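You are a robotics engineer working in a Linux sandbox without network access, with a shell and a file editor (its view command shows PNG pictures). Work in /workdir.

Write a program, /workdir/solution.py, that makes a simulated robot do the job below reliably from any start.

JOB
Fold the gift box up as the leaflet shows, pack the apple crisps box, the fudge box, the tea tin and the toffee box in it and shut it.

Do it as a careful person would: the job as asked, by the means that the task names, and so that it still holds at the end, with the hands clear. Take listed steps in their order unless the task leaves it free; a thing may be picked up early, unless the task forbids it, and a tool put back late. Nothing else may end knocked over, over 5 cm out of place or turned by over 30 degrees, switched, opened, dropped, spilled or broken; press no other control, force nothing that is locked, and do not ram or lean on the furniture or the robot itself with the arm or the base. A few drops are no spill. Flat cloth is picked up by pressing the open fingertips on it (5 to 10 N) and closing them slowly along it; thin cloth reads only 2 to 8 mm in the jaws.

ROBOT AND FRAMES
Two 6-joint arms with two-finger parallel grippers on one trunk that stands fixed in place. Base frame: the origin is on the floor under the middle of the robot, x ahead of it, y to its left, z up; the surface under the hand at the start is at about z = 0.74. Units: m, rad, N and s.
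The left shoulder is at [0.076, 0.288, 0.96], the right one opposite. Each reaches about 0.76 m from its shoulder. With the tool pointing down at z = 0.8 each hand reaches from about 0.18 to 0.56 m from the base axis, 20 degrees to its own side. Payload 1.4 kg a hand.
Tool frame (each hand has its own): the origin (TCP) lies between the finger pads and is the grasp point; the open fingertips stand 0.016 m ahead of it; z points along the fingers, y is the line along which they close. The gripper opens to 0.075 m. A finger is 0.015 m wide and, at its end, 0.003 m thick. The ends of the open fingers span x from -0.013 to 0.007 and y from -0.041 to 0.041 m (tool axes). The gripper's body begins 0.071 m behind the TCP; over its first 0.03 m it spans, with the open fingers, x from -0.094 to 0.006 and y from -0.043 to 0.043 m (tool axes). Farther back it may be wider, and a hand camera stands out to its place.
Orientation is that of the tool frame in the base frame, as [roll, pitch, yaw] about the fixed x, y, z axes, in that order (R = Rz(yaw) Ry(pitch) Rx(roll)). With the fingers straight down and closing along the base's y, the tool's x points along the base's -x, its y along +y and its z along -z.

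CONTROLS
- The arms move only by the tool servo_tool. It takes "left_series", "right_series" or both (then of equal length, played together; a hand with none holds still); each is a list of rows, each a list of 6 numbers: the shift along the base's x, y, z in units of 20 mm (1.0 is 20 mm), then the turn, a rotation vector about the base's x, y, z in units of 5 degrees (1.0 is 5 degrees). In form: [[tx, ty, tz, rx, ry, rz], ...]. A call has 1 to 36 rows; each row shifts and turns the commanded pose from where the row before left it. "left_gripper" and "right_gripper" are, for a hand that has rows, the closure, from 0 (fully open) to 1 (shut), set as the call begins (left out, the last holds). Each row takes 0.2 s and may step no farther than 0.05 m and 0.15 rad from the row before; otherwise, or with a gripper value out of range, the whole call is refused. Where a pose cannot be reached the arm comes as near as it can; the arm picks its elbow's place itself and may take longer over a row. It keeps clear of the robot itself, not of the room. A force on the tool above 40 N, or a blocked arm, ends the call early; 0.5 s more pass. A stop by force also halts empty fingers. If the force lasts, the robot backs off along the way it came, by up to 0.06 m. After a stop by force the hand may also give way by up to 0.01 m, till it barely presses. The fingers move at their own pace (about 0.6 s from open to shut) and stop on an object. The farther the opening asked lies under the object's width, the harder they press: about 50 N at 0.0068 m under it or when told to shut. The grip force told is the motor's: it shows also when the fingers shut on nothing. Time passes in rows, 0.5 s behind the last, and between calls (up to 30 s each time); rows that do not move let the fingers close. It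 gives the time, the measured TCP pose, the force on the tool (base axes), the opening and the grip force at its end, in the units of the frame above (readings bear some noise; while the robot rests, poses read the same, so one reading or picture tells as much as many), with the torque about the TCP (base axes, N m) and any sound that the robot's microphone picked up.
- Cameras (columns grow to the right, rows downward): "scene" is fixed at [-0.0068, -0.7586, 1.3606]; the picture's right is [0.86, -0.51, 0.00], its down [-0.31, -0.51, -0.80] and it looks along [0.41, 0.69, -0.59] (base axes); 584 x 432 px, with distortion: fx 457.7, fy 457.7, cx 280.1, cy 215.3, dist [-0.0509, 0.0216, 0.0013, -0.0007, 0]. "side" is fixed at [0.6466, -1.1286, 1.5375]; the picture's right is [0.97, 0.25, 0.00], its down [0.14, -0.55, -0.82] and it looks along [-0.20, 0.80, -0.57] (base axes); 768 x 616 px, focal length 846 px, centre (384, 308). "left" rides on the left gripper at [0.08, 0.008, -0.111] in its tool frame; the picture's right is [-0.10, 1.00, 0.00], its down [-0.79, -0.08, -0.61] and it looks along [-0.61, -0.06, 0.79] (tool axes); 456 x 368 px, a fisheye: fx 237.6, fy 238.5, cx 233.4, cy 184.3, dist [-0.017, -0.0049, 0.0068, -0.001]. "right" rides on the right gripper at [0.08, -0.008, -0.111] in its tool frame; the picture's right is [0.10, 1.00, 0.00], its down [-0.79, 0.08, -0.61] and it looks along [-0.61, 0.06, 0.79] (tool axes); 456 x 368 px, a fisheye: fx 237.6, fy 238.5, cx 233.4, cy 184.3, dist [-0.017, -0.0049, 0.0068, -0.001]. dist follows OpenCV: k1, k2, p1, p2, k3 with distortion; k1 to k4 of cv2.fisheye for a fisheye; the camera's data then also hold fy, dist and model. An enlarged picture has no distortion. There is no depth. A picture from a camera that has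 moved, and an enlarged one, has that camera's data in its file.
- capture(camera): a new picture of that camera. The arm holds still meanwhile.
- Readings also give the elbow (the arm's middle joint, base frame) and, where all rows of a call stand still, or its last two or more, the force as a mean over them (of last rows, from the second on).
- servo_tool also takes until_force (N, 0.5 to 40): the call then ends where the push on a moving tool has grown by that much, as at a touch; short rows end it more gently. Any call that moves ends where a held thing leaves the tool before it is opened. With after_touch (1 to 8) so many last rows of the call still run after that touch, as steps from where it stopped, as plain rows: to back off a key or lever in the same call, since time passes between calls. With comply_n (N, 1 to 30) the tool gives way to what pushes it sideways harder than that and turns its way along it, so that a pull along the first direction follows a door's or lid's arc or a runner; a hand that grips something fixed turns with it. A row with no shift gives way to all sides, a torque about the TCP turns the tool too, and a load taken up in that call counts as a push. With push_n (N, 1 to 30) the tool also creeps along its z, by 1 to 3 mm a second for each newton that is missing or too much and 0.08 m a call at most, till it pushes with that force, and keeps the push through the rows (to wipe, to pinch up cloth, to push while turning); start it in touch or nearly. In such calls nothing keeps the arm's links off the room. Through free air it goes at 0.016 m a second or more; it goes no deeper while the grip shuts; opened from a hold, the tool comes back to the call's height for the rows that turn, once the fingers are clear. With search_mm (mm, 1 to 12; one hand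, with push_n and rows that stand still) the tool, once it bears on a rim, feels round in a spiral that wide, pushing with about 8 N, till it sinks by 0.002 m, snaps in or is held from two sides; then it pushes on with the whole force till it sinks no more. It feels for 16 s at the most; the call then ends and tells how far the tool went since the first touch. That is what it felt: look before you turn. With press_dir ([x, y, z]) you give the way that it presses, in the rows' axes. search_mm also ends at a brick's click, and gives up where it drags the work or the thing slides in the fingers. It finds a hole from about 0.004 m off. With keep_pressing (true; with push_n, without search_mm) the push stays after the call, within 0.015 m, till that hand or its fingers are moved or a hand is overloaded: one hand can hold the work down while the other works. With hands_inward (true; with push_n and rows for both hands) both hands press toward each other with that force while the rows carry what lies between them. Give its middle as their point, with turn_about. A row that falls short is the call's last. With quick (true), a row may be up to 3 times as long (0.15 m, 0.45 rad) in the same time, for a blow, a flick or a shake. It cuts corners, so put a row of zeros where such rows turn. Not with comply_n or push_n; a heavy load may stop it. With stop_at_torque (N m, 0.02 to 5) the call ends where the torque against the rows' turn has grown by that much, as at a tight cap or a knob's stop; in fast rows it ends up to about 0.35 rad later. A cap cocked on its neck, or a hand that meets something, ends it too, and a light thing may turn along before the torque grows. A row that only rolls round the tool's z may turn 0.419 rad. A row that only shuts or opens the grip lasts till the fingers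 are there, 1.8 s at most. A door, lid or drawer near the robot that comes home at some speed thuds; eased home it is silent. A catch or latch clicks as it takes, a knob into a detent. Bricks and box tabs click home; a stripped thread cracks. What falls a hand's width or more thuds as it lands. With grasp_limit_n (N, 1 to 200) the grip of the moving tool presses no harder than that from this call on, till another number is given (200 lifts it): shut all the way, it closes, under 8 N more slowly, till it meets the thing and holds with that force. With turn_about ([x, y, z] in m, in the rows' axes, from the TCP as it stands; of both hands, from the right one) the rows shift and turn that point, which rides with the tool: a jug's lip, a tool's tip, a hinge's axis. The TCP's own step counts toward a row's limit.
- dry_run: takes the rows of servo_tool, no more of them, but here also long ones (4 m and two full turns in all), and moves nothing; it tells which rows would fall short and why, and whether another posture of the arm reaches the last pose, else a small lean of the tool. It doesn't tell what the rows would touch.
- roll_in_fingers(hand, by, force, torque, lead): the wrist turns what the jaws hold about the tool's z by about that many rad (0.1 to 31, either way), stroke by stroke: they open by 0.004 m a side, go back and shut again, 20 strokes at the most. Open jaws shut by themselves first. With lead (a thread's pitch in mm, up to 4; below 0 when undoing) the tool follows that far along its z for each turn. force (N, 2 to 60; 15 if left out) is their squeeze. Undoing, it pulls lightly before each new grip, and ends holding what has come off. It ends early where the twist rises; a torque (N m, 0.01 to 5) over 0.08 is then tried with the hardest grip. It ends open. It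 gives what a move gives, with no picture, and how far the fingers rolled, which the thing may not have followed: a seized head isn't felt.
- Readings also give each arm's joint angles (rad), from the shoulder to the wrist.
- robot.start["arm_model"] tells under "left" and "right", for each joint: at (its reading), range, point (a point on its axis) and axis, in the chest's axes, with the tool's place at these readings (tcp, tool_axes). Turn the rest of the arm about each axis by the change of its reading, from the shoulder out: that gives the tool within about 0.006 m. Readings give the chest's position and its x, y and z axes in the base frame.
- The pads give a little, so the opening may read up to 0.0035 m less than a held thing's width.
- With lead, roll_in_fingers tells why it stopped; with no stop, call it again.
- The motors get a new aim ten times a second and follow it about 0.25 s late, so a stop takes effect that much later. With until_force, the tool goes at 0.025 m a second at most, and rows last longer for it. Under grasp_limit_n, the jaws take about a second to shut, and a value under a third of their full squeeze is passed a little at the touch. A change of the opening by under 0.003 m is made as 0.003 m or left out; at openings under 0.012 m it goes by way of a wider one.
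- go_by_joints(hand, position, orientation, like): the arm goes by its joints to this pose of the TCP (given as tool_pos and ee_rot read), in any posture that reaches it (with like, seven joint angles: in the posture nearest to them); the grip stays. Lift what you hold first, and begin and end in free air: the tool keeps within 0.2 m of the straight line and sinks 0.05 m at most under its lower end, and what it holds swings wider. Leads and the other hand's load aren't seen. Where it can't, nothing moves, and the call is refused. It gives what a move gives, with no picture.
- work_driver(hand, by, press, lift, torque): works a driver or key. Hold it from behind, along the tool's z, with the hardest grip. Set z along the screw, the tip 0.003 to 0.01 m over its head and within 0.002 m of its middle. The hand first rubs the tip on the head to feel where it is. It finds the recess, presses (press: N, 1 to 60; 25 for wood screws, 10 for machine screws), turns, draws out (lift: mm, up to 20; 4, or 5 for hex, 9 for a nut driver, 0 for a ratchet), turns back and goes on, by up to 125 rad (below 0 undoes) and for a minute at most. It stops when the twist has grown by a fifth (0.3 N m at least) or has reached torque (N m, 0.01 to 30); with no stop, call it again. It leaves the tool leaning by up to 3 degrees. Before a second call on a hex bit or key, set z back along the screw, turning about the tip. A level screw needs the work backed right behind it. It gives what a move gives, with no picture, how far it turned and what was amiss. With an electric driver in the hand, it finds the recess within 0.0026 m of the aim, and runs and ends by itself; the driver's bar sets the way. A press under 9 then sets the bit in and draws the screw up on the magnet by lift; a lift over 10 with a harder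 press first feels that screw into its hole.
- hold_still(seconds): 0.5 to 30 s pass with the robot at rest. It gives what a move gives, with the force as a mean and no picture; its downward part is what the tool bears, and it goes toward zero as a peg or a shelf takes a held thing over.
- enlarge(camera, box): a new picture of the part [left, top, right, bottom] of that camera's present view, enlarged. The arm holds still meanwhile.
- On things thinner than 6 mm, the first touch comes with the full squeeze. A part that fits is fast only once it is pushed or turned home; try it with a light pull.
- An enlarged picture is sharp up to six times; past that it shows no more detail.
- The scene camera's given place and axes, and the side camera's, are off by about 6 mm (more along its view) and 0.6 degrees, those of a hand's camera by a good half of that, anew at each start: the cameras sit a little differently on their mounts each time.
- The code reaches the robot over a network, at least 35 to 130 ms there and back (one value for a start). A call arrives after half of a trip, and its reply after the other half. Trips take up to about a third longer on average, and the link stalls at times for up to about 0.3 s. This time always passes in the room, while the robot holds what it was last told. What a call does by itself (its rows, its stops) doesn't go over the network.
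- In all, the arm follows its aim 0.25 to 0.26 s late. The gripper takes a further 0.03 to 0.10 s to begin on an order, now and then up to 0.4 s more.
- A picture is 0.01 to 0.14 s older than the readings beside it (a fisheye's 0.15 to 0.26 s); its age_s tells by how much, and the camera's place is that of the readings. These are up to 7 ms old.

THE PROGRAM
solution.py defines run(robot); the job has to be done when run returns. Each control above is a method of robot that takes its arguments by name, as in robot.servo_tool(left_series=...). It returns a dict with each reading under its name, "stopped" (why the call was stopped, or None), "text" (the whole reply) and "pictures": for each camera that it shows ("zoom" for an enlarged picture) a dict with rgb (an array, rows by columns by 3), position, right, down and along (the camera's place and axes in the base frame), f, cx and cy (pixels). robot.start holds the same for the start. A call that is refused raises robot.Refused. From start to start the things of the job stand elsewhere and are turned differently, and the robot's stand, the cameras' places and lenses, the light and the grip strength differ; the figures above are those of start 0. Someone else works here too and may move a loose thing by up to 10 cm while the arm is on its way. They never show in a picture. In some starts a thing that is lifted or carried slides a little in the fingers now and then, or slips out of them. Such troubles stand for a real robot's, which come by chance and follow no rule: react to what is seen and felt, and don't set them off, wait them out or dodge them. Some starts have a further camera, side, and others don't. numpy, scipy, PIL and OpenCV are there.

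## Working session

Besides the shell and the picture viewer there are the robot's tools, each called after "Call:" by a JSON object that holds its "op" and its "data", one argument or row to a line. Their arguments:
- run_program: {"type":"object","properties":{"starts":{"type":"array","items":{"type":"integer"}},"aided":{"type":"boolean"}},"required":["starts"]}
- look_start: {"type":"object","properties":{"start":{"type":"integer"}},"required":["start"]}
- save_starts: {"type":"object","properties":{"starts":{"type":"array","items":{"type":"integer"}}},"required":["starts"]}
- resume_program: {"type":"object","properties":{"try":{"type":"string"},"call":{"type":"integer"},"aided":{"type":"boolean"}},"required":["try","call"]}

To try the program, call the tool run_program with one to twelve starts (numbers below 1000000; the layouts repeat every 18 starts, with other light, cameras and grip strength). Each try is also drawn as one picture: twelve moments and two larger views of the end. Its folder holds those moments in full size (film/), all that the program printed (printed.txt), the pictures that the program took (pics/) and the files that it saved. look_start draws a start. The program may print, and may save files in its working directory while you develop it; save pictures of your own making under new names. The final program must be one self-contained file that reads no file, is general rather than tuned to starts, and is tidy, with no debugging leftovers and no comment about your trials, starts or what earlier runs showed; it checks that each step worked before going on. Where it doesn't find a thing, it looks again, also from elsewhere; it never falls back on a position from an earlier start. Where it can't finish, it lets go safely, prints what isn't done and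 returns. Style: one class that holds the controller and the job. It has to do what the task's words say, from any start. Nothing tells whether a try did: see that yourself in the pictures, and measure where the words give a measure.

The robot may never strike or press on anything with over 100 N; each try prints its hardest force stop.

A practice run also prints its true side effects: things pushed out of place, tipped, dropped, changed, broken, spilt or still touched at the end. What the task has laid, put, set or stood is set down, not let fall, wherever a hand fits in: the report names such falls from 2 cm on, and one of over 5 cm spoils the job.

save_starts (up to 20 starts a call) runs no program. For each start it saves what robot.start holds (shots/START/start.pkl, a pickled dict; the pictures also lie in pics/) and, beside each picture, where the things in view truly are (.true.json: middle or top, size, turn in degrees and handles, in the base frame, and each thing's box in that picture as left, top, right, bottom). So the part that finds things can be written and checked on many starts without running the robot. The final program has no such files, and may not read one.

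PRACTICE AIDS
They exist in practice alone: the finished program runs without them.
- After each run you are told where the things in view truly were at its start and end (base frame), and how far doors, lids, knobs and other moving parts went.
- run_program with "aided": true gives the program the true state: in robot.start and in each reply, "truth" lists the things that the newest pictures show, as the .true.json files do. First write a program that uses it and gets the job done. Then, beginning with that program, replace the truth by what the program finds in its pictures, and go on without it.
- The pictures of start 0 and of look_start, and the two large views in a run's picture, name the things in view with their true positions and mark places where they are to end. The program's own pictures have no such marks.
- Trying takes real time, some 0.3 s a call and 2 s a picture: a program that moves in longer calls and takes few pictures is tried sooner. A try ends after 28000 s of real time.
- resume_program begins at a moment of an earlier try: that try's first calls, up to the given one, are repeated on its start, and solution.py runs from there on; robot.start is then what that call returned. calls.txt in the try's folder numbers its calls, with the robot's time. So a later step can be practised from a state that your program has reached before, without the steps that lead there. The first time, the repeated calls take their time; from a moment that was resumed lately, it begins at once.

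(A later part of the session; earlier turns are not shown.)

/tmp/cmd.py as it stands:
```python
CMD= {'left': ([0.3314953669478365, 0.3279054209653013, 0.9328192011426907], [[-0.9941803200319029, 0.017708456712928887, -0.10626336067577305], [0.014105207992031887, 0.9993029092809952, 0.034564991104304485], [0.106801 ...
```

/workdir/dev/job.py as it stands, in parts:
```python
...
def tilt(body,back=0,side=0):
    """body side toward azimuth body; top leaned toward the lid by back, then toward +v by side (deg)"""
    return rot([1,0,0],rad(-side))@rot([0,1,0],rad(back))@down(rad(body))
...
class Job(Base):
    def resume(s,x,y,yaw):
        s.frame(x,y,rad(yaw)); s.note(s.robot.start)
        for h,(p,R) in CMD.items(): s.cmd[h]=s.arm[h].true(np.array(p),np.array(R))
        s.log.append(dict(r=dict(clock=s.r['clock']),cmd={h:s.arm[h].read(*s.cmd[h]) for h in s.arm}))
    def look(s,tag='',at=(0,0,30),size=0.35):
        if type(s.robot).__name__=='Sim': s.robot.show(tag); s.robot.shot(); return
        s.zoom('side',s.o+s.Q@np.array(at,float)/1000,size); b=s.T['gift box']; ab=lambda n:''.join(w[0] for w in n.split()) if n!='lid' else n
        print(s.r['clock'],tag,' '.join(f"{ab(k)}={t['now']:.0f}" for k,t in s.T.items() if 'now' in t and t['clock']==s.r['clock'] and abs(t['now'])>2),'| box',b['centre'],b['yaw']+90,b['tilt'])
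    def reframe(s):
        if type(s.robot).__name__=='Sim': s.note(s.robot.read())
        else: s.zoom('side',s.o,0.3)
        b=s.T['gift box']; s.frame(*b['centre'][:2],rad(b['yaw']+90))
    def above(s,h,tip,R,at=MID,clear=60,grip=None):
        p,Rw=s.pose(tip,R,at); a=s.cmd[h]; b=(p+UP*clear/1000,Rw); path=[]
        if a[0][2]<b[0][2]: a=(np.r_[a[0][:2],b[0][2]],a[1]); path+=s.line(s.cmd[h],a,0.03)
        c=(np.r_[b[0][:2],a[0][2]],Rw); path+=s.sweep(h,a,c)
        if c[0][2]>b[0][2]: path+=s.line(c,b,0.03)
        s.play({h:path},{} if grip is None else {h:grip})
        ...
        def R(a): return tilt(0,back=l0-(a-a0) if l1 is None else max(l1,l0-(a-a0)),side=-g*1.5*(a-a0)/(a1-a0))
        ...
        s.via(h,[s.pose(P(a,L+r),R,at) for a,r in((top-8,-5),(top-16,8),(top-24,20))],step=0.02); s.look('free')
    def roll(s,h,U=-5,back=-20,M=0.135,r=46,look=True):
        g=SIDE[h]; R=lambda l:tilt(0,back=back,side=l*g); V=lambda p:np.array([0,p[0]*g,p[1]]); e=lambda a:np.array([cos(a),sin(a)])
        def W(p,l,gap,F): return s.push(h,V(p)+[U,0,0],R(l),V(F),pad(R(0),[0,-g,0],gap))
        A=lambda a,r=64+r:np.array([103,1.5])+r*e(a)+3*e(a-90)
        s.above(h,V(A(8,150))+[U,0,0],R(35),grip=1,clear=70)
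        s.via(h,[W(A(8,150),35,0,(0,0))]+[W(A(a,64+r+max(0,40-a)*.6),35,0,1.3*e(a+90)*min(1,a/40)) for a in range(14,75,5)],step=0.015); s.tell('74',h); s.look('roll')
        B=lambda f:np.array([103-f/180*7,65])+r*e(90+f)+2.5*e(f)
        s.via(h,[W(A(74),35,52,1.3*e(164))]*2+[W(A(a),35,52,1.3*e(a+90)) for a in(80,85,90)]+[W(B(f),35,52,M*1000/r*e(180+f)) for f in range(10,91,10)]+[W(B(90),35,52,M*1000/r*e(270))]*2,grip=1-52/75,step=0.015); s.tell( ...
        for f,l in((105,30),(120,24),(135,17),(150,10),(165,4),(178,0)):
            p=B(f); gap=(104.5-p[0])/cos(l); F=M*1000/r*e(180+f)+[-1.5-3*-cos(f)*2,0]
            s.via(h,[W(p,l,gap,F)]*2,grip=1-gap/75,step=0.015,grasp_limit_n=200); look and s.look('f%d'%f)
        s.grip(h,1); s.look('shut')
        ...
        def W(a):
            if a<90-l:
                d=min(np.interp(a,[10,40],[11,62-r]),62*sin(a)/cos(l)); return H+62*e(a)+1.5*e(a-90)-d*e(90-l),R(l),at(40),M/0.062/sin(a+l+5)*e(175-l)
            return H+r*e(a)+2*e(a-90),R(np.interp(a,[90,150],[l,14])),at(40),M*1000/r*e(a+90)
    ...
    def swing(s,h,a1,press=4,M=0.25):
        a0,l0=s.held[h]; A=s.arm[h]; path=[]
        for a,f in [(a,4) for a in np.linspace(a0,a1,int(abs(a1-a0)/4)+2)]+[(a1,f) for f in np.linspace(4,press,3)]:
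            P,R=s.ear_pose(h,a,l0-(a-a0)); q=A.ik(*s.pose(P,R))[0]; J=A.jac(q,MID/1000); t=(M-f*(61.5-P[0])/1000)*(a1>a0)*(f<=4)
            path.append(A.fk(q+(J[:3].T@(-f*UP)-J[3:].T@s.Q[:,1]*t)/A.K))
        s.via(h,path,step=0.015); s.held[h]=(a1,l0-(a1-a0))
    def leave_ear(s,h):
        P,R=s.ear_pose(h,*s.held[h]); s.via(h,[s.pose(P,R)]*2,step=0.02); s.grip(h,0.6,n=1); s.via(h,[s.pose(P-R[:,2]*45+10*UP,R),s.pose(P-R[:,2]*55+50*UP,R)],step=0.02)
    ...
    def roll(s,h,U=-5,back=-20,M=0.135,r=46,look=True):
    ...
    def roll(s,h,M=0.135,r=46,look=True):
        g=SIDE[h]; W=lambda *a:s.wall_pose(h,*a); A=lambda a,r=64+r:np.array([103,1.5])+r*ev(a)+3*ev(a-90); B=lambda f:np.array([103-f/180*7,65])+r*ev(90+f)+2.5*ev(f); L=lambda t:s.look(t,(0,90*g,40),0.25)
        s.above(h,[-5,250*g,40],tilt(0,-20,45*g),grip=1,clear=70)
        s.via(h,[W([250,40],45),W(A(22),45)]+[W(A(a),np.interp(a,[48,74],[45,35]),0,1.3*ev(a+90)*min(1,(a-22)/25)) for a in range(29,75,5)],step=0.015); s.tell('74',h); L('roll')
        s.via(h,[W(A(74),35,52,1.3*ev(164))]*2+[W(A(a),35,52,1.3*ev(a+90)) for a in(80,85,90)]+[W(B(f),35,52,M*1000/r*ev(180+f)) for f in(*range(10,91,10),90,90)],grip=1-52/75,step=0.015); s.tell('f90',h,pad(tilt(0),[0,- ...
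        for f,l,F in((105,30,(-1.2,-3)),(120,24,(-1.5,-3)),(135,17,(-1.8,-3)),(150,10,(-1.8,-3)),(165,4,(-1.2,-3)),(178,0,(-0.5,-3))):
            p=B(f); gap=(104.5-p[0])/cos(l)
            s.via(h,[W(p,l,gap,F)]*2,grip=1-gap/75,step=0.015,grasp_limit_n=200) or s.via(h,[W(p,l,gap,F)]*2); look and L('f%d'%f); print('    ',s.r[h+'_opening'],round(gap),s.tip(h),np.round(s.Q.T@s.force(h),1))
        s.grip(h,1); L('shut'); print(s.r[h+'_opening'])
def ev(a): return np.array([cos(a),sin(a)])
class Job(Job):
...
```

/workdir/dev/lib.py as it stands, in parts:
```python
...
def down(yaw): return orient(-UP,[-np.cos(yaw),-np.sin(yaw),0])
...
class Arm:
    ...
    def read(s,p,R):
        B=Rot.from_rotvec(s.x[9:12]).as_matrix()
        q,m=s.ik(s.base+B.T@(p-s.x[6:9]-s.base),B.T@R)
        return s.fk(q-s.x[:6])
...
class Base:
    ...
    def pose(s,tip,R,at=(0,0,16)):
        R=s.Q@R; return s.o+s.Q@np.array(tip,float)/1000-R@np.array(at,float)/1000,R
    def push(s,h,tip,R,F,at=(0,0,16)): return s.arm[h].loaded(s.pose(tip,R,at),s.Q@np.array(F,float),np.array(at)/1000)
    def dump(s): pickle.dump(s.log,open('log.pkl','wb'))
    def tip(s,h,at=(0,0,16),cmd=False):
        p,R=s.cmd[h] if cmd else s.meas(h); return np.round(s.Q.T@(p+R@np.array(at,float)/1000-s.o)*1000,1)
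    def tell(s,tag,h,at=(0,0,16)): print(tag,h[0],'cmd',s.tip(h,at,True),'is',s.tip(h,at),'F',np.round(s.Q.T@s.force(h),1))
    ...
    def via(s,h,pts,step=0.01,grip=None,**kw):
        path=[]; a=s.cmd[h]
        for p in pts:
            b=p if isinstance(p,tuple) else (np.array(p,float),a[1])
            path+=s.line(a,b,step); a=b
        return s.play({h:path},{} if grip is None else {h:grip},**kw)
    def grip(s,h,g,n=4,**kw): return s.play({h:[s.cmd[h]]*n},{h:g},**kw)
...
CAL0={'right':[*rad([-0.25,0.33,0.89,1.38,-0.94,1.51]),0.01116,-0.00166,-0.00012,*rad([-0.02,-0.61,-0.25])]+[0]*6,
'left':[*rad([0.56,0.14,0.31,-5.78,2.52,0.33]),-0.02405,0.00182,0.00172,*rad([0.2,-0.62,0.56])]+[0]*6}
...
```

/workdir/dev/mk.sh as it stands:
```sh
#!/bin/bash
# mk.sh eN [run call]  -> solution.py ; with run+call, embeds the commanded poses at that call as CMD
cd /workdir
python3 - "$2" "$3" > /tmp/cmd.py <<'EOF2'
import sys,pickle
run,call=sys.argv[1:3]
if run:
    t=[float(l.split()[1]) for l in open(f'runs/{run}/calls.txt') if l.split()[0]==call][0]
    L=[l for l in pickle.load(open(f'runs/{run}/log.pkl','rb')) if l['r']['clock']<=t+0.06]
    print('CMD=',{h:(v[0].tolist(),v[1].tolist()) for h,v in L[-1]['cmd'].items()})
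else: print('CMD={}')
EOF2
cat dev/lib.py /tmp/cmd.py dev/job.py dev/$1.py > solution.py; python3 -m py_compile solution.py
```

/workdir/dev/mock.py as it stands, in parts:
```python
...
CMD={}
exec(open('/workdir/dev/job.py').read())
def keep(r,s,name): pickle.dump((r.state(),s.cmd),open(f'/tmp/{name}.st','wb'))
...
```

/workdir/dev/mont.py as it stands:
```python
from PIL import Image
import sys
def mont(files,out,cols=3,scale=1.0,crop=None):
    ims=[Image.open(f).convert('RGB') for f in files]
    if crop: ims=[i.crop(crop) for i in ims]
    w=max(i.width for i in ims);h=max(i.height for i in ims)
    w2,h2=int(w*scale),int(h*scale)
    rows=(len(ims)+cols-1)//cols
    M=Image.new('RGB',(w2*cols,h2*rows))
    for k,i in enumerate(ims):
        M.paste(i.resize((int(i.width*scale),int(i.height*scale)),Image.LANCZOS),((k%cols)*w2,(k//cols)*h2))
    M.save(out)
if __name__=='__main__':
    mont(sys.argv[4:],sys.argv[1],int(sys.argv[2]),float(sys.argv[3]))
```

Call:
{"op": "resume_program", "data": {
  "try": "031_start0",
  "call": 166,
  "aided": true
}}

```text
start 0: the program ran to its end; ended at 354 s after 39 calls; force stops 0; side effects: gift box is still touched; gift box left front ear is still touched; picture: runs/044_start0/film.png
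truly, at the start (base frame, m): gift box middle [0.342, -0.112, 0.741], turned -74.0 degrees; apple crisps box middle [0.467, 0.264, 0.755], turned 56.0 degrees; gift box inside top [0.346, -0.111, 0.743], turned -74.0 degrees; fudge box middle [0.469, 0.147, 0.753], turned 85.0 degrees; tea tin middle [0.338, -0.477, 0.756], turned -158.0 degrees; toffee box middle [0.572, -0.274, 0.752], turned 176.0 degrees; gift box left wall top middle [0.296, 0.052, 0.741], turned to 0.0 degrees (shut 90.0, open 0.0); gift box left inner wall middle [0.287, 0.085, 0.741], turned to 0.0 degrees (shut 90.0, open 0.0); gift box left outer wall middle [0.306, 0.018, 0.741], turned to 0.0 degrees (shut 90.0, open 0.0); gift box left back ear middle [0.396, 0.036, 0.741], turned to 0.0 degrees (shut 90.0, open 0.0); gift box left front ear middle [0.219, -0.014, 0.741], turned to -0.0 degrees (shut 90.0, open 0.0); gift box right front ear middle [0.287, -0.259, 0.741], turned to -0.0 degrees (shut 90.0, open 0.0); gift box right outer wall middle [0.378, -0.242, 0.741], turned to 0.0 degrees (shut 90.0, open 0.0); gift box left lid wing middle [0.489, 0.049, 0.741], turned to 0.0 degrees (shut 90.0, open 0.0); gift box right wall top middle [0.387, -0.275, 0.741], turned to 0.0 degrees (shut 90.0, open 0.0); gift box back wall middle [0.431, -0.087, 0.741], turned to -0.0 degrees (shut 90.0, open 0.0)
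truly, at the end (base frame, m): gift box middle [0.382, -0.045, 0.741], turned -82.0 degrees; apple crisps box middle [0.467, 0.264, 0.755], turned 56.0 degrees; gift box inside top [0.386, -0.045, 0.743], turned -82.0 degrees; fudge box middle [0.469, 0.147, 0.753], turned 85.0 degrees; tea tin middle [0.338, -0.477, 0.756], turned -158.0 degrees; toffee box middle [0.572, -0.274, 0.752], turned 176.0 degrees; gift box left front ear middle [0.327, 0.056, 0.776], turned to 74.7 degrees (shut 90.0, open 0.0); gift box left outer wall middle [0.364, 0.089, 0.741], turned to 0.0 degrees (shut 90.0, open 0.0); gift box right front ear middle [0.357, -0.155, 0.776], turned to 78.8 degrees (shut 90.0, open 0.0); gift box left wall top middle [0.359, 0.123, 0.742], turned to 0.0 degrees (shut 90.0, open 0.0); gift box right back ear middle [0.47, -0.137, 0.78], turned to 83.6 degrees (shut 90.0, open 0.0); gift box right outer wall middle [0.4, -0.179, 0.741], turned to 0.0 degrees (shut 90.0, open 0.0); gift box front wall middle [0.316, -0.054, 0.772], turned to 80.6 degrees (shut 90.0, open 0.0); gift box back wall middle [0.47, -0.033, 0.757], turned to 28.8 degrees (shut 90.0, open 0.0); gift box left back ear middle [0.442, 0.07, 0.78], turned to 77.1 degrees (shut 90.0, open 0.0); gift box left inner wall middle [0.354, 0.157, 0.742], turned to -0.0 degrees (shut 90.0, open 0.0)
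truly, parts that move: gift box left wall top turns from 90 (shut) to 0 (open) degrees: 0 at the start, 0 to 0 on the way, 0 at the end; gift box left inner wall turns from 90 (shut) to 0 (open) degrees: 0 at the start, 0 to 0 on the way, -0 at the end; gift box left outer wall turns from 90 (shut) to 0 (open) degrees: 0 at the start, 0 to 0 on the way, 0 at the end; gift box left back ear turns from 90 (shut) to 0 (open) degrees: 0 at the start, 0 to 77.1 on the way, 77.1 at the end; gift box left front ear turns from 90 (shut) to 0 (open) degrees: -0 at the start, -0 to 89.7 on the way, 74.7 at the end; gift box right front ear turns from 90 (shut) to 0 (open) degrees: -0 at the start, -0 to 78.8 on the way, 78.8 at the end; gift box right outer wall turns from 90 (shut) to 0 (open) degrees: 0 at the start, 0 to 0 on the way, 0 at the end; gift box left lid wing turns from 90 (shut) to 0 (open) degrees: 0 at the start, 0 to 0 on the way, 0 at the end
sync0 l cmd [  0.6 377.6 174. ] is [  2.3 381.6 174.8] F [-0.7 -0.4  0.2]
sync1 l cmd [  0.6 377.6 174. ] is [  1.4 378.6 173.7] F [ 2.5 -0.1  0.1]
24 [ 25.1 100.8  16.7] 0.0 0.0
18 [ 20.3 100.8  16.2] 0.0004 0.0004
14 [ 15.  101.3  16.2] 0.0 0.0
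318.6  rfe=79 rbe=84 fw=82 bw=29 lfe=89 lbe=77 | box [0.382, -0.045, 0.741] 8.0 0
10 [ 10.2 101.6  15.7] 0.0008 0.0008
6 [  7.7 101.8  15.5] 0.0024 0.0024
332.2  rfe=79 rbe=84 fw=82 bw=29 lfe=88 lbe=77 | box [0.382, -0.045, 0.741] 8.0 0
2 [  2.3 101.2  14.4] 0.0024 0.002
-3 [ -2.2 100.8  14.2] 0.0024 0.0024
-10 [-10.2 101.   13.9] 0.0024 0.0024
```

```bash
cd /workdir && python3 dev/mont.py pics/m.png 3 0.6 $(ls $(ls -d runs/* | tail -1)/pics/*_zoom.png | tail -2)
```

```text
(no output)
```

View /workdir/pics/m.png

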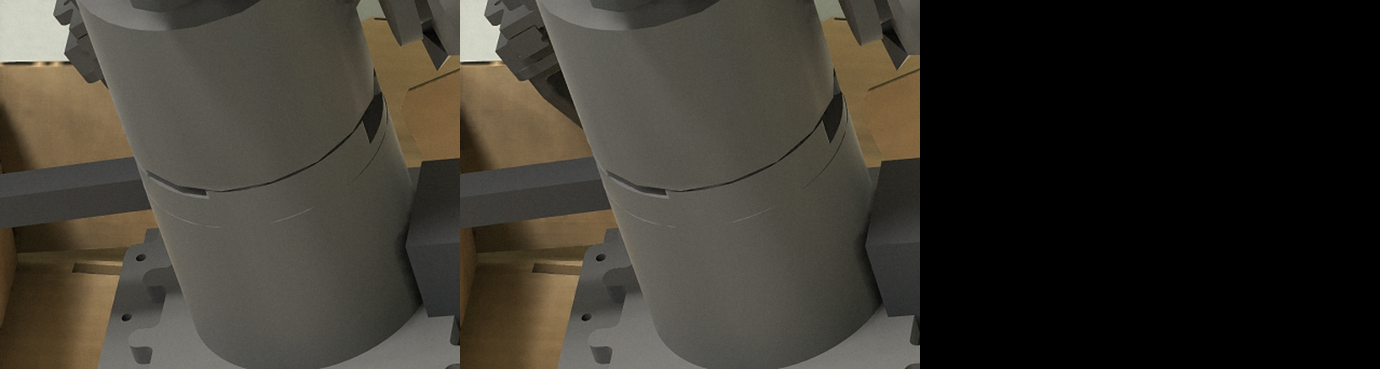

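```bash
cd /workdir
cat >> dev/job.py <<'E'
    def settle(s,h,P,R,tol=0.7,tries=3):
        P=np.array(P,float); d=np.zeros(3)
        for _ in range(tries):
            e=P-s.tip(h)
            if abs(e[0])<tol: break
            d+=e*[1,0,0]; s.via(h,[s.pose(P+d,R)])
    def clamp(s,h,lean=-30,N=20,Z=24):
        g=SIDE[h]; o=OTHER[h]; R=tilt(0,back=lean); P=lambda u,z=Z,d=0:np.array([u,g*(100+d),z])
        s.above(h,P(12,d=6)-R[:,2]*55,R,grip=0.56,clear=25); s.via(h,[s.pose(P(12,d=6),R)]*2,step=0.015); u=12
        while u>-6:
            s.via(h,[s.pose(P(u),R)]*2,grip=0.8); s.grip(h,1,n=2,grasp_limit_n=200); print('probe',s.tip(h),s.r[h+'_opening'])
            if s.r[h+'_opening']>0.0017: break
            u-=2
        edge=s.tip(h)[0]; s.via(h,[s.pose(P(u-1.5,d=3),R)]*2,grip=0.62); s.tell('ready',h); s.swing(o,92,7)
        s.via(h,[s.pose(P(u-1.5),R)]*3,grip=1,grasp_limit_n=N); s.grip(h,1,n=2); s.tell('light',h); print(s.r[h+'_grip_force']); u=s.tip(h)[0]
        for t,f in((0.2,9),(0.6,14),(1,17),(1,19)):
            s.via(h,[s.push(h,P(u+5*t,Z-14*t),R,[1.5,0,-f])]*2,step=0.012); s.tell('slid',h)
            if s.tip(h)[2]<9: break
        s.grip(h,1,n=2,grasp_limit_n=200); s.via(h,[s.push(h,s.tip(h)*[1,0,1]+[0,100*g,0],R,[0,0,-10])]*2); s.look('seated'); print(s.T[h+' front ear']['centre'])
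E
cat > dev/e33.py <<'E'
def run(robot,cal=CAL0):
    s=Job(robot,cal); s.resume(.379,-.045,9); s.held={'left':(86,-33)}
    s.swing('left',68,6); s.clamp('right'); s.leave_ear('left'); s.look('alone'); s.reframe(); s.dump()
    if max(s.T[k]['centre'][2] for k in('right back ear','right front ear'))>0.7735: return
    s.roll('left',seat=False); s.dump(); s.via('left',[s.pose(s.tip('left'),tilt(0,-20))]*2); s.grip('left',0.6); s.look('open'); s.dump()
E
bash dev/mk.sh e33 040_start0 219
```

```text
(no output)
```

Call:
{"op": "resume_program", "data": {
  "try": "040_start0",
  "call": 219,
  "aided": true
}}

```text
start 0: the program ran to its end; ended at 392 s after 22 calls; force stops 0; side effects: gift box right front ear is still touched; gift box right back ear is still touched; picture: runs/045_start0/film.png
truly, at the start (base frame, m): gift box middle [0.342, -0.112, 0.741], turned -74.0 degrees; apple crisps box middle [0.467, 0.264, 0.755], turned 56.0 degrees; gift box inside top [0.346, -0.111, 0.743], turned -74.0 degrees; fudge box middle [0.469, 0.147, 0.753], turned 85.0 degrees; tea tin middle [0.338, -0.477, 0.756], turned -158.0 degrees; toffee box middle [0.572, -0.274, 0.752], turned 176.0 degrees; gift box left wall top middle [0.296, 0.052, 0.741], turned to 0.0 degrees (shut 90.0, open 0.0); gift box left inner wall middle [0.287, 0.085, 0.741], turned to 0.0 degrees (shut 90.0, open 0.0); gift box left outer wall middle [0.306, 0.018, 0.741], turned to 0.0 degrees (shut 90.0, open 0.0); gift box left back ear middle [0.396, 0.036, 0.741], turned to 0.0 degrees (shut 90.0, open 0.0); gift box left front ear middle [0.219, -0.014, 0.741], turned to -0.0 degrees (shut 90.0, open 0.0); gift box right front ear middle [0.287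, -0.259, 0.741], turned to -0.0 degrees (shut 90.0, open 0.0); gift box right outer wall middle [0.378, -0.242, 0.741], turned to 0.0 degrees (shut 90.0, open 0.0); gift box left lid wing middle [0.489, 0.049, 0.741], turned to 0.0 degrees (shut 90.0, open 0.0); gift box right wall top middle [0.387, -0.275, 0.741], turned to 0.0 degrees (shut 90.0, open 0.0); gift box back wall middle [0.431, -0.087, 0.741], turned to -0.0 degrees (shut 90.0, open 0.0)
truly, at the end (base frame, m): gift box middle [0.38, -0.045, 0.742], turned -81.0 degrees; apple crisps box middle [0.467, 0.264, 0.755], turned 56.0 degrees; gift box inside top [0.383, -0.045, 0.743], turned -81.0 degrees; fudge box middle [0.469, 0.147, 0.753], turned 85.0 degrees; tea tin middle [0.338, -0.477, 0.756], turned -158.0 degrees; toffee box middle [0.572, -0.274, 0.752], turned 176.0 degrees; gift box right back ear middle [0.428, -0.138, 0.771], turned to 90.8 degrees (shut 90.0, open 0.0); gift box right front ear middle [0.354, -0.15, 0.777], turned to 90.5 degrees (shut 90.0, open 0.0); gift box right outer wall middle [0.401, -0.179, 0.742], turned to 0.3 degrees (shut 90.0, open 0.0); gift box right wall top middle [0.407, -0.213, 0.742], turned to 0.9 degrees (shut 90.0, open 0.0); gift box left lid wing middle [0.419, 0.078, 0.866], turned to 0.0 degrees (shut 90.0, open 0.0); gift box left front ear middle [0.319, 0.055, 0.778], turned to 70.7 degrees (shut 90.0, open 0.0); gift box left inner wall middle [0.351, 0.131, 0.809], turned to 1.3 degrees (shut 90.0, open 0.0); gift box left wall top middle [0.355, 0.106, 0.785], turned to 1.3 degrees (shut 90.0, open 0.0); gift box right lid wing middle [0.456, -0.15, 0.865], turned to 0.0 degrees (shut 90.0, open 0.0); gift box right inner wall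 middle [0.412, -0.247, 0.742], turned to 0.0 degrees (shut 90.0, open 0.0)
truly, parts that move: gift box left wall top turns from 90 (shut) to 0 (open) degrees: 0 at the start, 0 to 1.3 on the way, 1.3 at the end; gift box left inner wall turns from 90 (shut) to 0 (open) degrees: 0 at the start, 0 to 1.4 on the way, 1.3 at the end; gift box left outer wall turns from 90 (shut) to 0 (open) degrees: 0 at the start, 0 to 40.9 on the way, 40.7 at the end; gift box left back ear turns from 90 (shut) to 0 (open) degrees: 0 at the start, 0 to 90.3 on the way, 89.3 at the end; gift box left front ear turns from 90 (shut) to 0 (open) degrees: -0 at the start, -0 to 70.8 on the way, 70.7 at the end; gift box right front ear turns from 90 (shut) to 0 (open) degrees: -0 at the start, -0 to 90.5 on the way, 90.5 at the end; gift box right outer wall turns from 90 (shut) to 0 (open) degrees: 0 at the start, 0 to 0.6 on the way, 0.3 at the end; gift box left lid wing turns from 90 (shut) to 0 (open) degrees: 0 at the start, 0 to 0 on the way, 0 at the end
probe [  13.  -101.1   24.5] 0.002
ready r cmd [  10.5 -103.    24. ] is [   9.8 -102.6   22.2] F [ 1.1  0.6 -0.4]
light r cmd [  10.5 -100.    24. ] is [   9.9 -101.1   23.5] F [1.1 1.  0.1]
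21.2
slid r cmd [ -15.  -108.1    0.7] is [   8.9 -101.4   21.5] F [-1.9  0.9 10.8]
slid r cmd [ -35.5 -113.9  -17.4] is [   8.2 -101.    19.8] F [-5.4 -1.1 21.6]
slid r cmd [ -47.5 -117.5  -29.6] is [   6.6 -100.9   15.4] F [-7.4 -2.  27.3]
slid r cmd [ -56.7 -119.9  -33.6] is [   6.1 -101.2   13.3] F [-6.9 -0.2 27.1]
387.7 seated lbe=89 low=41 lfe=71 rfe=90 rbe=91 | box [0.379, -0.045, 0.741] 9.0 0
[0.354, -0.15, 0.777]
391.8 alone lfe=71 rfe=90 rbe=91 | box [0.38, -0.045, 0.742] 9.0 0
```

```bash
cd /workdir && python3 - <<'E'
s=open('dev/job.py').read()
i=s.rindex('    def clamp(')
t=s[i:].replace('P(12,d=6)','P(7,d=6)').replace('u=12\n','u=7\n').replace('((0.2,9),(0.6,14),(1,17),(1,19))','((0.2,9),(0.5,12),(0.8,14),(1,15))')
open('dev/job.py','w').write(s[:i]+t)
E
sed -i "s/swing('left',68,6)/swing('left',58,5)/" dev/e33.py; bash dev/mk.sh e33 040_start0 219
```

```text
(no output)
```

Call:
{"op": "resume_program", "data": {
  "try": "040_start0",
  "call": 219,
  "aided": true
}}

```text
start 0: the program ran to its end; ended at 401 s after 30 calls; force stops 0; side effects: gift box right front ear is still touched; gift box right back ear is still touched; picture: runs/046_start0/film.png
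truly, at the start (base frame, m): gift box middle [0.342, -0.112, 0.741], turned -74.0 degrees; apple crisps box middle [0.467, 0.264, 0.755], turned 56.0 degrees; gift box inside top [0.346, -0.111, 0.743], turned -74.0 degrees; fudge box middle [0.469, 0.147, 0.753], turned 85.0 degrees; tea tin middle [0.338, -0.477, 0.756], turned -158.0 degrees; toffee box middle [0.572, -0.274, 0.752], turned 176.0 degrees; gift box left wall top middle [0.296, 0.052, 0.741], turned to 0.0 degrees (shut 90.0, open 0.0); gift box left inner wall middle [0.287, 0.085, 0.741], turned to 0.0 degrees (shut 90.0, open 0.0); gift box left outer wall middle [0.306, 0.018, 0.741], turned to 0.0 degrees (shut 90.0, open 0.0); gift box left back ear middle [0.396, 0.036, 0.741], turned to 0.0 degrees (shut 90.0, open 0.0); gift box left front ear middle [0.219, -0.014, 0.741], turned to -0.0 degrees (shut 90.0, open 0.0); gift box right front ear middle [0.287, -0.259, 0.741], turned to -0.0 degrees (shut 90.0, open 0.0); gift box right outer wall middle [0.378, -0.242, 0.741], turned to 0.0 degrees (shut 90.0, open 0.0); gift box left lid wing middle [0.489, 0.049, 0.741], turned to 0.0 degrees (shut 90.0, open 0.0); gift box right wall top middle [0.387, -0.275, 0.741], turned to 0.0 degrees (shut 90.0, open 0.0); gift box back wall middle [0.431, -0.087, 0.741], turned to -0.0 degrees (shut 90.0, open 0.0)
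truly, at the end (base frame, m): gift box middle [0.379, -0.044, 0.742], turned -81.0 degrees; apple crisps box middle [0.467, 0.264, 0.755], turned 56.0 degrees; gift box inside top [0.383, -0.044, 0.743], turned -81.0 degrees; fudge box middle [0.469, 0.147, 0.753], turned 85.0 degrees; tea tin middle [0.338, -0.477, 0.756], turned -158.0 degrees; toffee box middle [0.572, -0.274, 0.752], turned 176.0 degrees; gift box right front ear middle [0.358, -0.15, 0.775], turned to 88.6 degrees (shut 90.0, open 0.0); gift box right back ear middle [0.428, -0.139, 0.771], turned to 88.2 degrees (shut 90.0, open 0.0); gift box right outer wall middle [0.401, -0.178, 0.742], turned to 0.3 degrees (shut 90.0, open 0.0); gift box right wall top middle [0.406, -0.212, 0.742], turned to 0.9 degrees (shut 90.0, open 0.0); gift box left lid wing middle [0.417, 0.079, 0.865], turned to -0.0 degrees (shut 90.0, open 0.0); gift box left front ear middle [0.323, 0.057, 0.774], turned to 71.0 degrees (shut 90.0, open 0.0); gift box right inner wall middle [0.412, -0.246, 0.743], turned to 0.0 degrees (shut 90.0, open 0.0); gift box front wall middle [0.315, -0.055, 0.773], turned to 83.7 degrees (shut 90.0, open 0.0); gift box right lid wing middle [0.454, -0.149, 0.865], turned to 0.0 degrees (shut 90.0, open 0.0); gift box left back ear middle [0.396, 0.06, 0.771], turned to 89.4 degrees (shut 90.0, open 0.0)
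truly, parts that move: gift box left wall top turns from 90 (shut) to 0 (open) degrees: 0 at the start, 0 to 1.3 on the way, 1.3 at the end; gift box left inner wall turns from 90 (shut) to 0 (open) degrees: 0 at the start, 0 to 1.4 on the way, 1.3 at the end; gift box left outer wall turns from 90 (shut) to 0 (open) degrees: 0 at the start, 0 to 40.9 on the way, 25.3 at the end; gift box left back ear turns from 90 (shut) to 0 (open) degrees: 0 at the start, 0 to 90.3 on the way, 89.4 at the end; gift box left front ear turns from 90 (shut) to 0 (open) degrees: -0 at the start, -0 to 71 on the way, 71 at the end; gift box right front ear turns from 90 (shut) to 0 (open) degrees: -0 at the start, -0 to 90.7 on the way, 88.6 at the end; gift box right outer wall turns from 90 (shut) to 0 (open) degrees: 0 at the start, 0 to 0.6 on the way, 0.3 at the end; gift box left lid wing turns from 90 (shut) to 0 (open) degrees: 0 at the start, 0 to 0 on the way, -0 at the end
probe [   7.2 -100.3   24.3] 0.0
probe [   4.9 -100.6   23.3] 0.0008
probe [   3.8 -101.    22.9] 0.0016
probe [   3.1 -100.2   23.1] 0.0016
probe [   0.1 -100.8   22.8] 0.002
ready r cmd [  -2.5 -103.    24. ] is [  -2.6 -102.7   22.9] F [ 0.3  0.9 -1.6]
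light r cmd [  -2.5 -100.    24. ] is [  -2.9 -101.3   23.3] F [ 0.4 -0.5  0.3]
21.2
slid r cmd [ -27.2 -108.2    1.8] is [  -3.6 -101.5   21.3] F [-1.  -0.5 10.9]
slid r cmd [ -38.9 -111.7   -9.7] is [  -3.6 -101.9   20.1] F [-4.  -0.9 16.5]
slid r cmd [ -46.4 -114.1  -18.4] is [  -3.9 -102.    18.9] F [-9.6 -1.6 24. ]
slid r cmd [ -50.  -115.3  -23.4] is [  -2.4 -101.9   12.6] F [-3.7 -0.1 21.7]
397.2 seated lbe=89 low=25 lfe=71 rfe=89 rbe=88 | box [0.379, -0.044, 0.741] 9.0 0
[0.358, -0.15, 0.775]
401.3 alone lbe=89 lfe=71 rfe=89 rbe=88 fw=84 | box [0.379, -0.044, 0.742] 9.0 0
```

```bash
cd /workdir; tail -1 runs/046_start0/calls.txt; cat >> dev/job.py <<'E'
    def seat(s,h,lean=-30,N=20):
        g=SIDE[h]; R=tilt(0,back=lean); u,_,z=s.tip(h); s.grip(h,1,n=2,grasp_limit_n=N)
        for t,f in((0.3,11),(0.7,14),(1,16)):
            s.via(h,[s.push(h,[u+3*t,100*g,z-8*t],R,[2,0,-f])]*2,step=0.012); s.tell('slid',h)
            if s.tip(h)[2]<6: break
        s.grip(h,1,n=2,grasp_limit_n=200); s.via(h,[s.push(h,s.tip(h)*[1,0,1]+[0,100*g,0],R,[0,0,-10])]*2); s.look('seated'); print(s.T[h+' front ear']['centre'],s.T[h+' back ear']['centre'])
E
cat > dev/e35.py <<'E'
def run(robot,cal=CAL0):
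    s=Job(robot,cal); s.resume(.379,-.044,9)
    s.roll('left',seat=True); s.dump(); s.via('left',[s.pose(s.tip('left'),tilt(0,-20))]*2); s.grip('left',0.6); s.look('open'); s.dump()
E
python3 - <<'E'
s=open('/workdir/dev/job.py').read()
i=s.rindex('    def roll(')
t=s[i:].replace("s.above(h,[-5,250*g,40],tilt(0,-20,45*g),grip=1,clear=70)","s.above(h,[-5,255*g,22],tilt(0,-20,50*g),grip=1,clear=90)").replace("[W([250,40],45),W(A(22),45)]+[W(A(a),np.interp(a,[48,74],[45,35]),0,1.3*ev(a+90)*min(1,(a-22)/25)) for a in range(29,75,5)]","[W([255,22],50),W(A(13),50)]+[W(A(a),np.interp(a,[48,74],[50,35]),0,1.3*ev(a+90)*min(1,(a-13)/20)) for a in range(19,75,5)]")
open('/workdir/dev/job.py','w').write(s[:i]+t)
E
bash dev/mk.sh e35 046_start0 249
```

```text
249 401.4 s enlarge
```

Call:
{"op": "resume_program", "data": {
  "try": "046_start0",
  "call": 249,
  "aided": true
}}

```text
start 0: the program ran to its end; ended at 432 s after 32 calls; force stops 0; side effects: gift box right front ear is still touched; gift box right back ear is still touched; gift box left inner is still touched; picture: runs/047_start0/film.png
truly, at the start (base frame, m): gift box middle [0.342, -0.112, 0.741], turned -74.0 degrees; apple crisps box middle [0.467, 0.264, 0.755], turned 56.0 degrees; gift box inside top [0.346, -0.111, 0.743], turned -74.0 degrees; fudge box middle [0.469, 0.147, 0.753], turned 85.0 degrees; tea tin middle [0.338, -0.477, 0.756], turned -158.0 degrees; toffee box middle [0.572, -0.274, 0.752], turned 176.0 degrees; gift box left wall top middle [0.296, 0.052, 0.741], turned to 0.0 degrees (shut 90.0, open 0.0); gift box left inner wall middle [0.287, 0.085, 0.741], turned to 0.0 degrees (shut 90.0, open 0.0); gift box left outer wall middle [0.306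, 0.018, 0.741], turned to 0.0 degrees (shut 90.0, open 0.0); gift box left back ear middle [0.396, 0.036, 0.741], turned to 0.0 degrees (shut 90.0, open 0.0); gift box left front ear middle [0.219, -0.014, 0.741], turned to -0.0 degrees (shut 90.0, open 0.0); gift box right front ear middle [0.287, -0.259, 0.741], turned to -0.0 degrees (shut 90.0, open 0.0); gift box right outer wall middle [0.378, -0.242, 0.741], turned to 0.0 degrees (shut 90.0, open 0.0); gift box left lid wing middle [0.489, 0.049, 0.741], turned to 0.0 degrees (shut 90.0, open 0.0); gift box right wall top middle [0.387, -0.275, 0.741], turned to 0.0 degrees (shut 90.0, open 0.0); gift box back wall middle [0.431, -0.087, 0.741], turned to -0.0 degrees (shut 90.0, open 0.0)
truly, at the end (base frame, m): gift box middle [0.38, -0.045, 0.741], turned -81.0 degrees; apple crisps box middle [0.467, 0.264, 0.755], turned 56.0 degrees; gift box inside top [0.384, -0.045, 0.743], turned -81.0 degrees; fudge box middle [0.469, 0.147, 0.753], turned 85.0 degrees; tea tin middle [0.338, -0.477, 0.756], turned -158.0 degrees; toffee box middle [0.572, -0.274, 0.752], turned 176.0 degrees; gift box left outer wall middle [0.365, 0.057, 0.773], turned to 90.3 degrees (shut 90.0, open 0.0); gift box left inner wall middle [0.367, 0.044, 0.779], turned to 117.9 degrees (shut 90.0, open 0.0); gift box left front ear middle [0.329, 0.048, 0.773], turned to 89.8 degrees (shut 90.0, open 0.0); gift box right front ear middle [0.36, -0.15, 0.773], turned to 89.4 degrees (shut 90.0, open 0.0); gift box left wall top middle [0.365, 0.054, 0.807], turned to 48.1 degrees (shut 90.0, open 0.0); gift box right back ear middle [0.429, -0.139, 0.771], turned to 89.1 degrees (shut 90.0, open 0.0); gift box right outer wall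 middle [0.401, -0.179, 0.742], turned to 0.8 degrees (shut 90.0, open 0.0); gift box left back ear middle [0.398, 0.059, 0.771], turned to 89.8 degrees (shut 90.0, open 0.0); gift box right wall top middle [0.406, -0.213, 0.742], turned to 0.9 degrees (shut 90.0, open 0.0); gift box right inner wall middle [0.411, -0.247, 0.743], turned to 0.0 degrees (shut 90.0, open 0.0)
truly, parts that move: gift box left wall top turns from 90 (shut) to 0 (open) degrees: 0 at the start, 0 to 57.1 on the way, 48.1 at the end; gift box left inner wall turns from 90 (shut) to 0 (open) degrees: 0 at the start, 0 to 132.2 on the way, 117.9 at the end; gift box left outer wall turns from 90 (shut) to 0 (open) degrees: 0 at the start, 0 to 90.5 on the way, 90.3 at the end; gift box left back ear turns from 90 (shut) to 0 (open) degrees: 0 at the start, 0 to 90.3 on the way, 89.8 at the end; gift box left front ear turns from 90 (shut) to 0 (open) degrees: -0 at the start, -0 to 90 on the way, 89.8 at the end; gift box right front ear turns from 90 (shut) to 0 (open) degrees: -0 at the start, -0 to 90.7 on the way, 89.4 at the end; gift box right outer wall turns from 90 (shut) to 0 (open) degrees: 0 at the start, 0 to 0.9 on the way, 0.8 at the end; gift box left lid wing turns from 90 (shut) to 0 (open) degrees: 0 at the start, -3.9 to 0 on the way, -3.3 at the end
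tamed left 404.1 10
74 l cmd [ -3.3 130.  112. ] is [ -4.  135.7 108.5] F [-1.1  2.2  0.7]
409.1 roll rfe=89 rbe=89 lfe=86 lwt=8 low=70 | box [0.379, -0.044, 0.743] 9.0 1
411.0 90 rfe=89 rbe=88 llw=-4 lfe=88 lbe=89 liw=6 lwt=13 low=82 | box [0.379, -0.044, 0.743] 9.0 1
slid r cmd [ -31.5 -109.8  -11.5] is [  -0.8 -101.9   12.9] F [-3.9 -1.3 15. ]
slid r cmd [ -43.5 -113.4  -21.7] is [  -1.3 -102.8   11.6] F [-4.9 -1.  18.2]
slid r cmd [ -51.6 -115.9  -28.4] is [  -2.  -102.1    9.7] F [-4.8 -0.9 21. ]
417.6 seated rfe=89 rbe=89 llw=-4 lfe=89 lbe=89 liw=6 lwt=13 low=82 | box [0.38, -0.044, 0.742] 9.0 0
[0.36, -0.149, 0.773] [0.428, -0.139, 0.771]
f90 l cmd [-13.9  65.8  51.2] is [-3.8 62.8 70.5] F [-1.1  5.1 10.1]
420.5 roll rfe=89 rbe=89 llw=-3 lfe=89 lbe=90 liw=68 lwt=25 low=89 | box [0.38, -0.045, 0.741] 9.0 0
421.6 f105 rfe=89 rbe=89 llw=-3 lfe=90 lbe=90 liw=78 lwt=26 low=89 | box [0.38, -0.045, 0.741] 9.0 0
     0.0584 59 [-3.3 80.7 46. ] [-1.1  2.6  4.7]
422.7 f120 rfe=89 rbe=89 lfe=90 fw=86 lbe=90 liw=94 lwt=27 low=90 | box [0.38, -0.045, 0.741] 9.0 0
     0.052 52 [-3.6 81.3 37.5] [-1.   1.1  3.5]
423.7 f135 rfe=89 rbe=89 lfe=90 fw=86 lbe=90 liw=108 lwt=28 low=90 | box [0.38, -0.045, 0.741] 9.0 0
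     0.0424 43 [-3.9 84.  30.5] [-3.9  4.9  4.3]
425.3 f150 rfe=89 rbe=89 lfe=90 fw=86 lbe=90 liw=122 lwt=28 low=90 | box [0.38, -0.045, 0.741] 9.0 0
     0.0332 33 [-4.3 87.7 24.2] [ 1.  -0.2  2.6]
426.4 f165 rfe=89 rbe=89 lfe=90 lbe=90 liw=132 lwt=30 low=90 | box [0.38, -0.045, 0.741] 9.0 0
     0.022 22 [-4.  92.1 21.8] [-0.9  1.8  2.9]
427.5 f178 rfe=89 rbe=89 lfe=90 lbe=90 liw=128 lwt=43 low=90 | box [0.38, -0.045, 0.741] 9.0 0
     0.0144 13 [-2.9 97.2 20.8] [-0.3  1.9  3.6]
429.1 shut rfe=89 rbe=89 lfe=90 lbe=90 liw=124 lwt=56 low=90 | box [0.38, -0.045, 0.741] 9.0 0
0.0084
431.8 open rfe=89 rbe=89 lfe=90 lbe=90 liw=118 lwt=48 low=90 | box [0.38, -0.045, 0.741] 9.0 0
```

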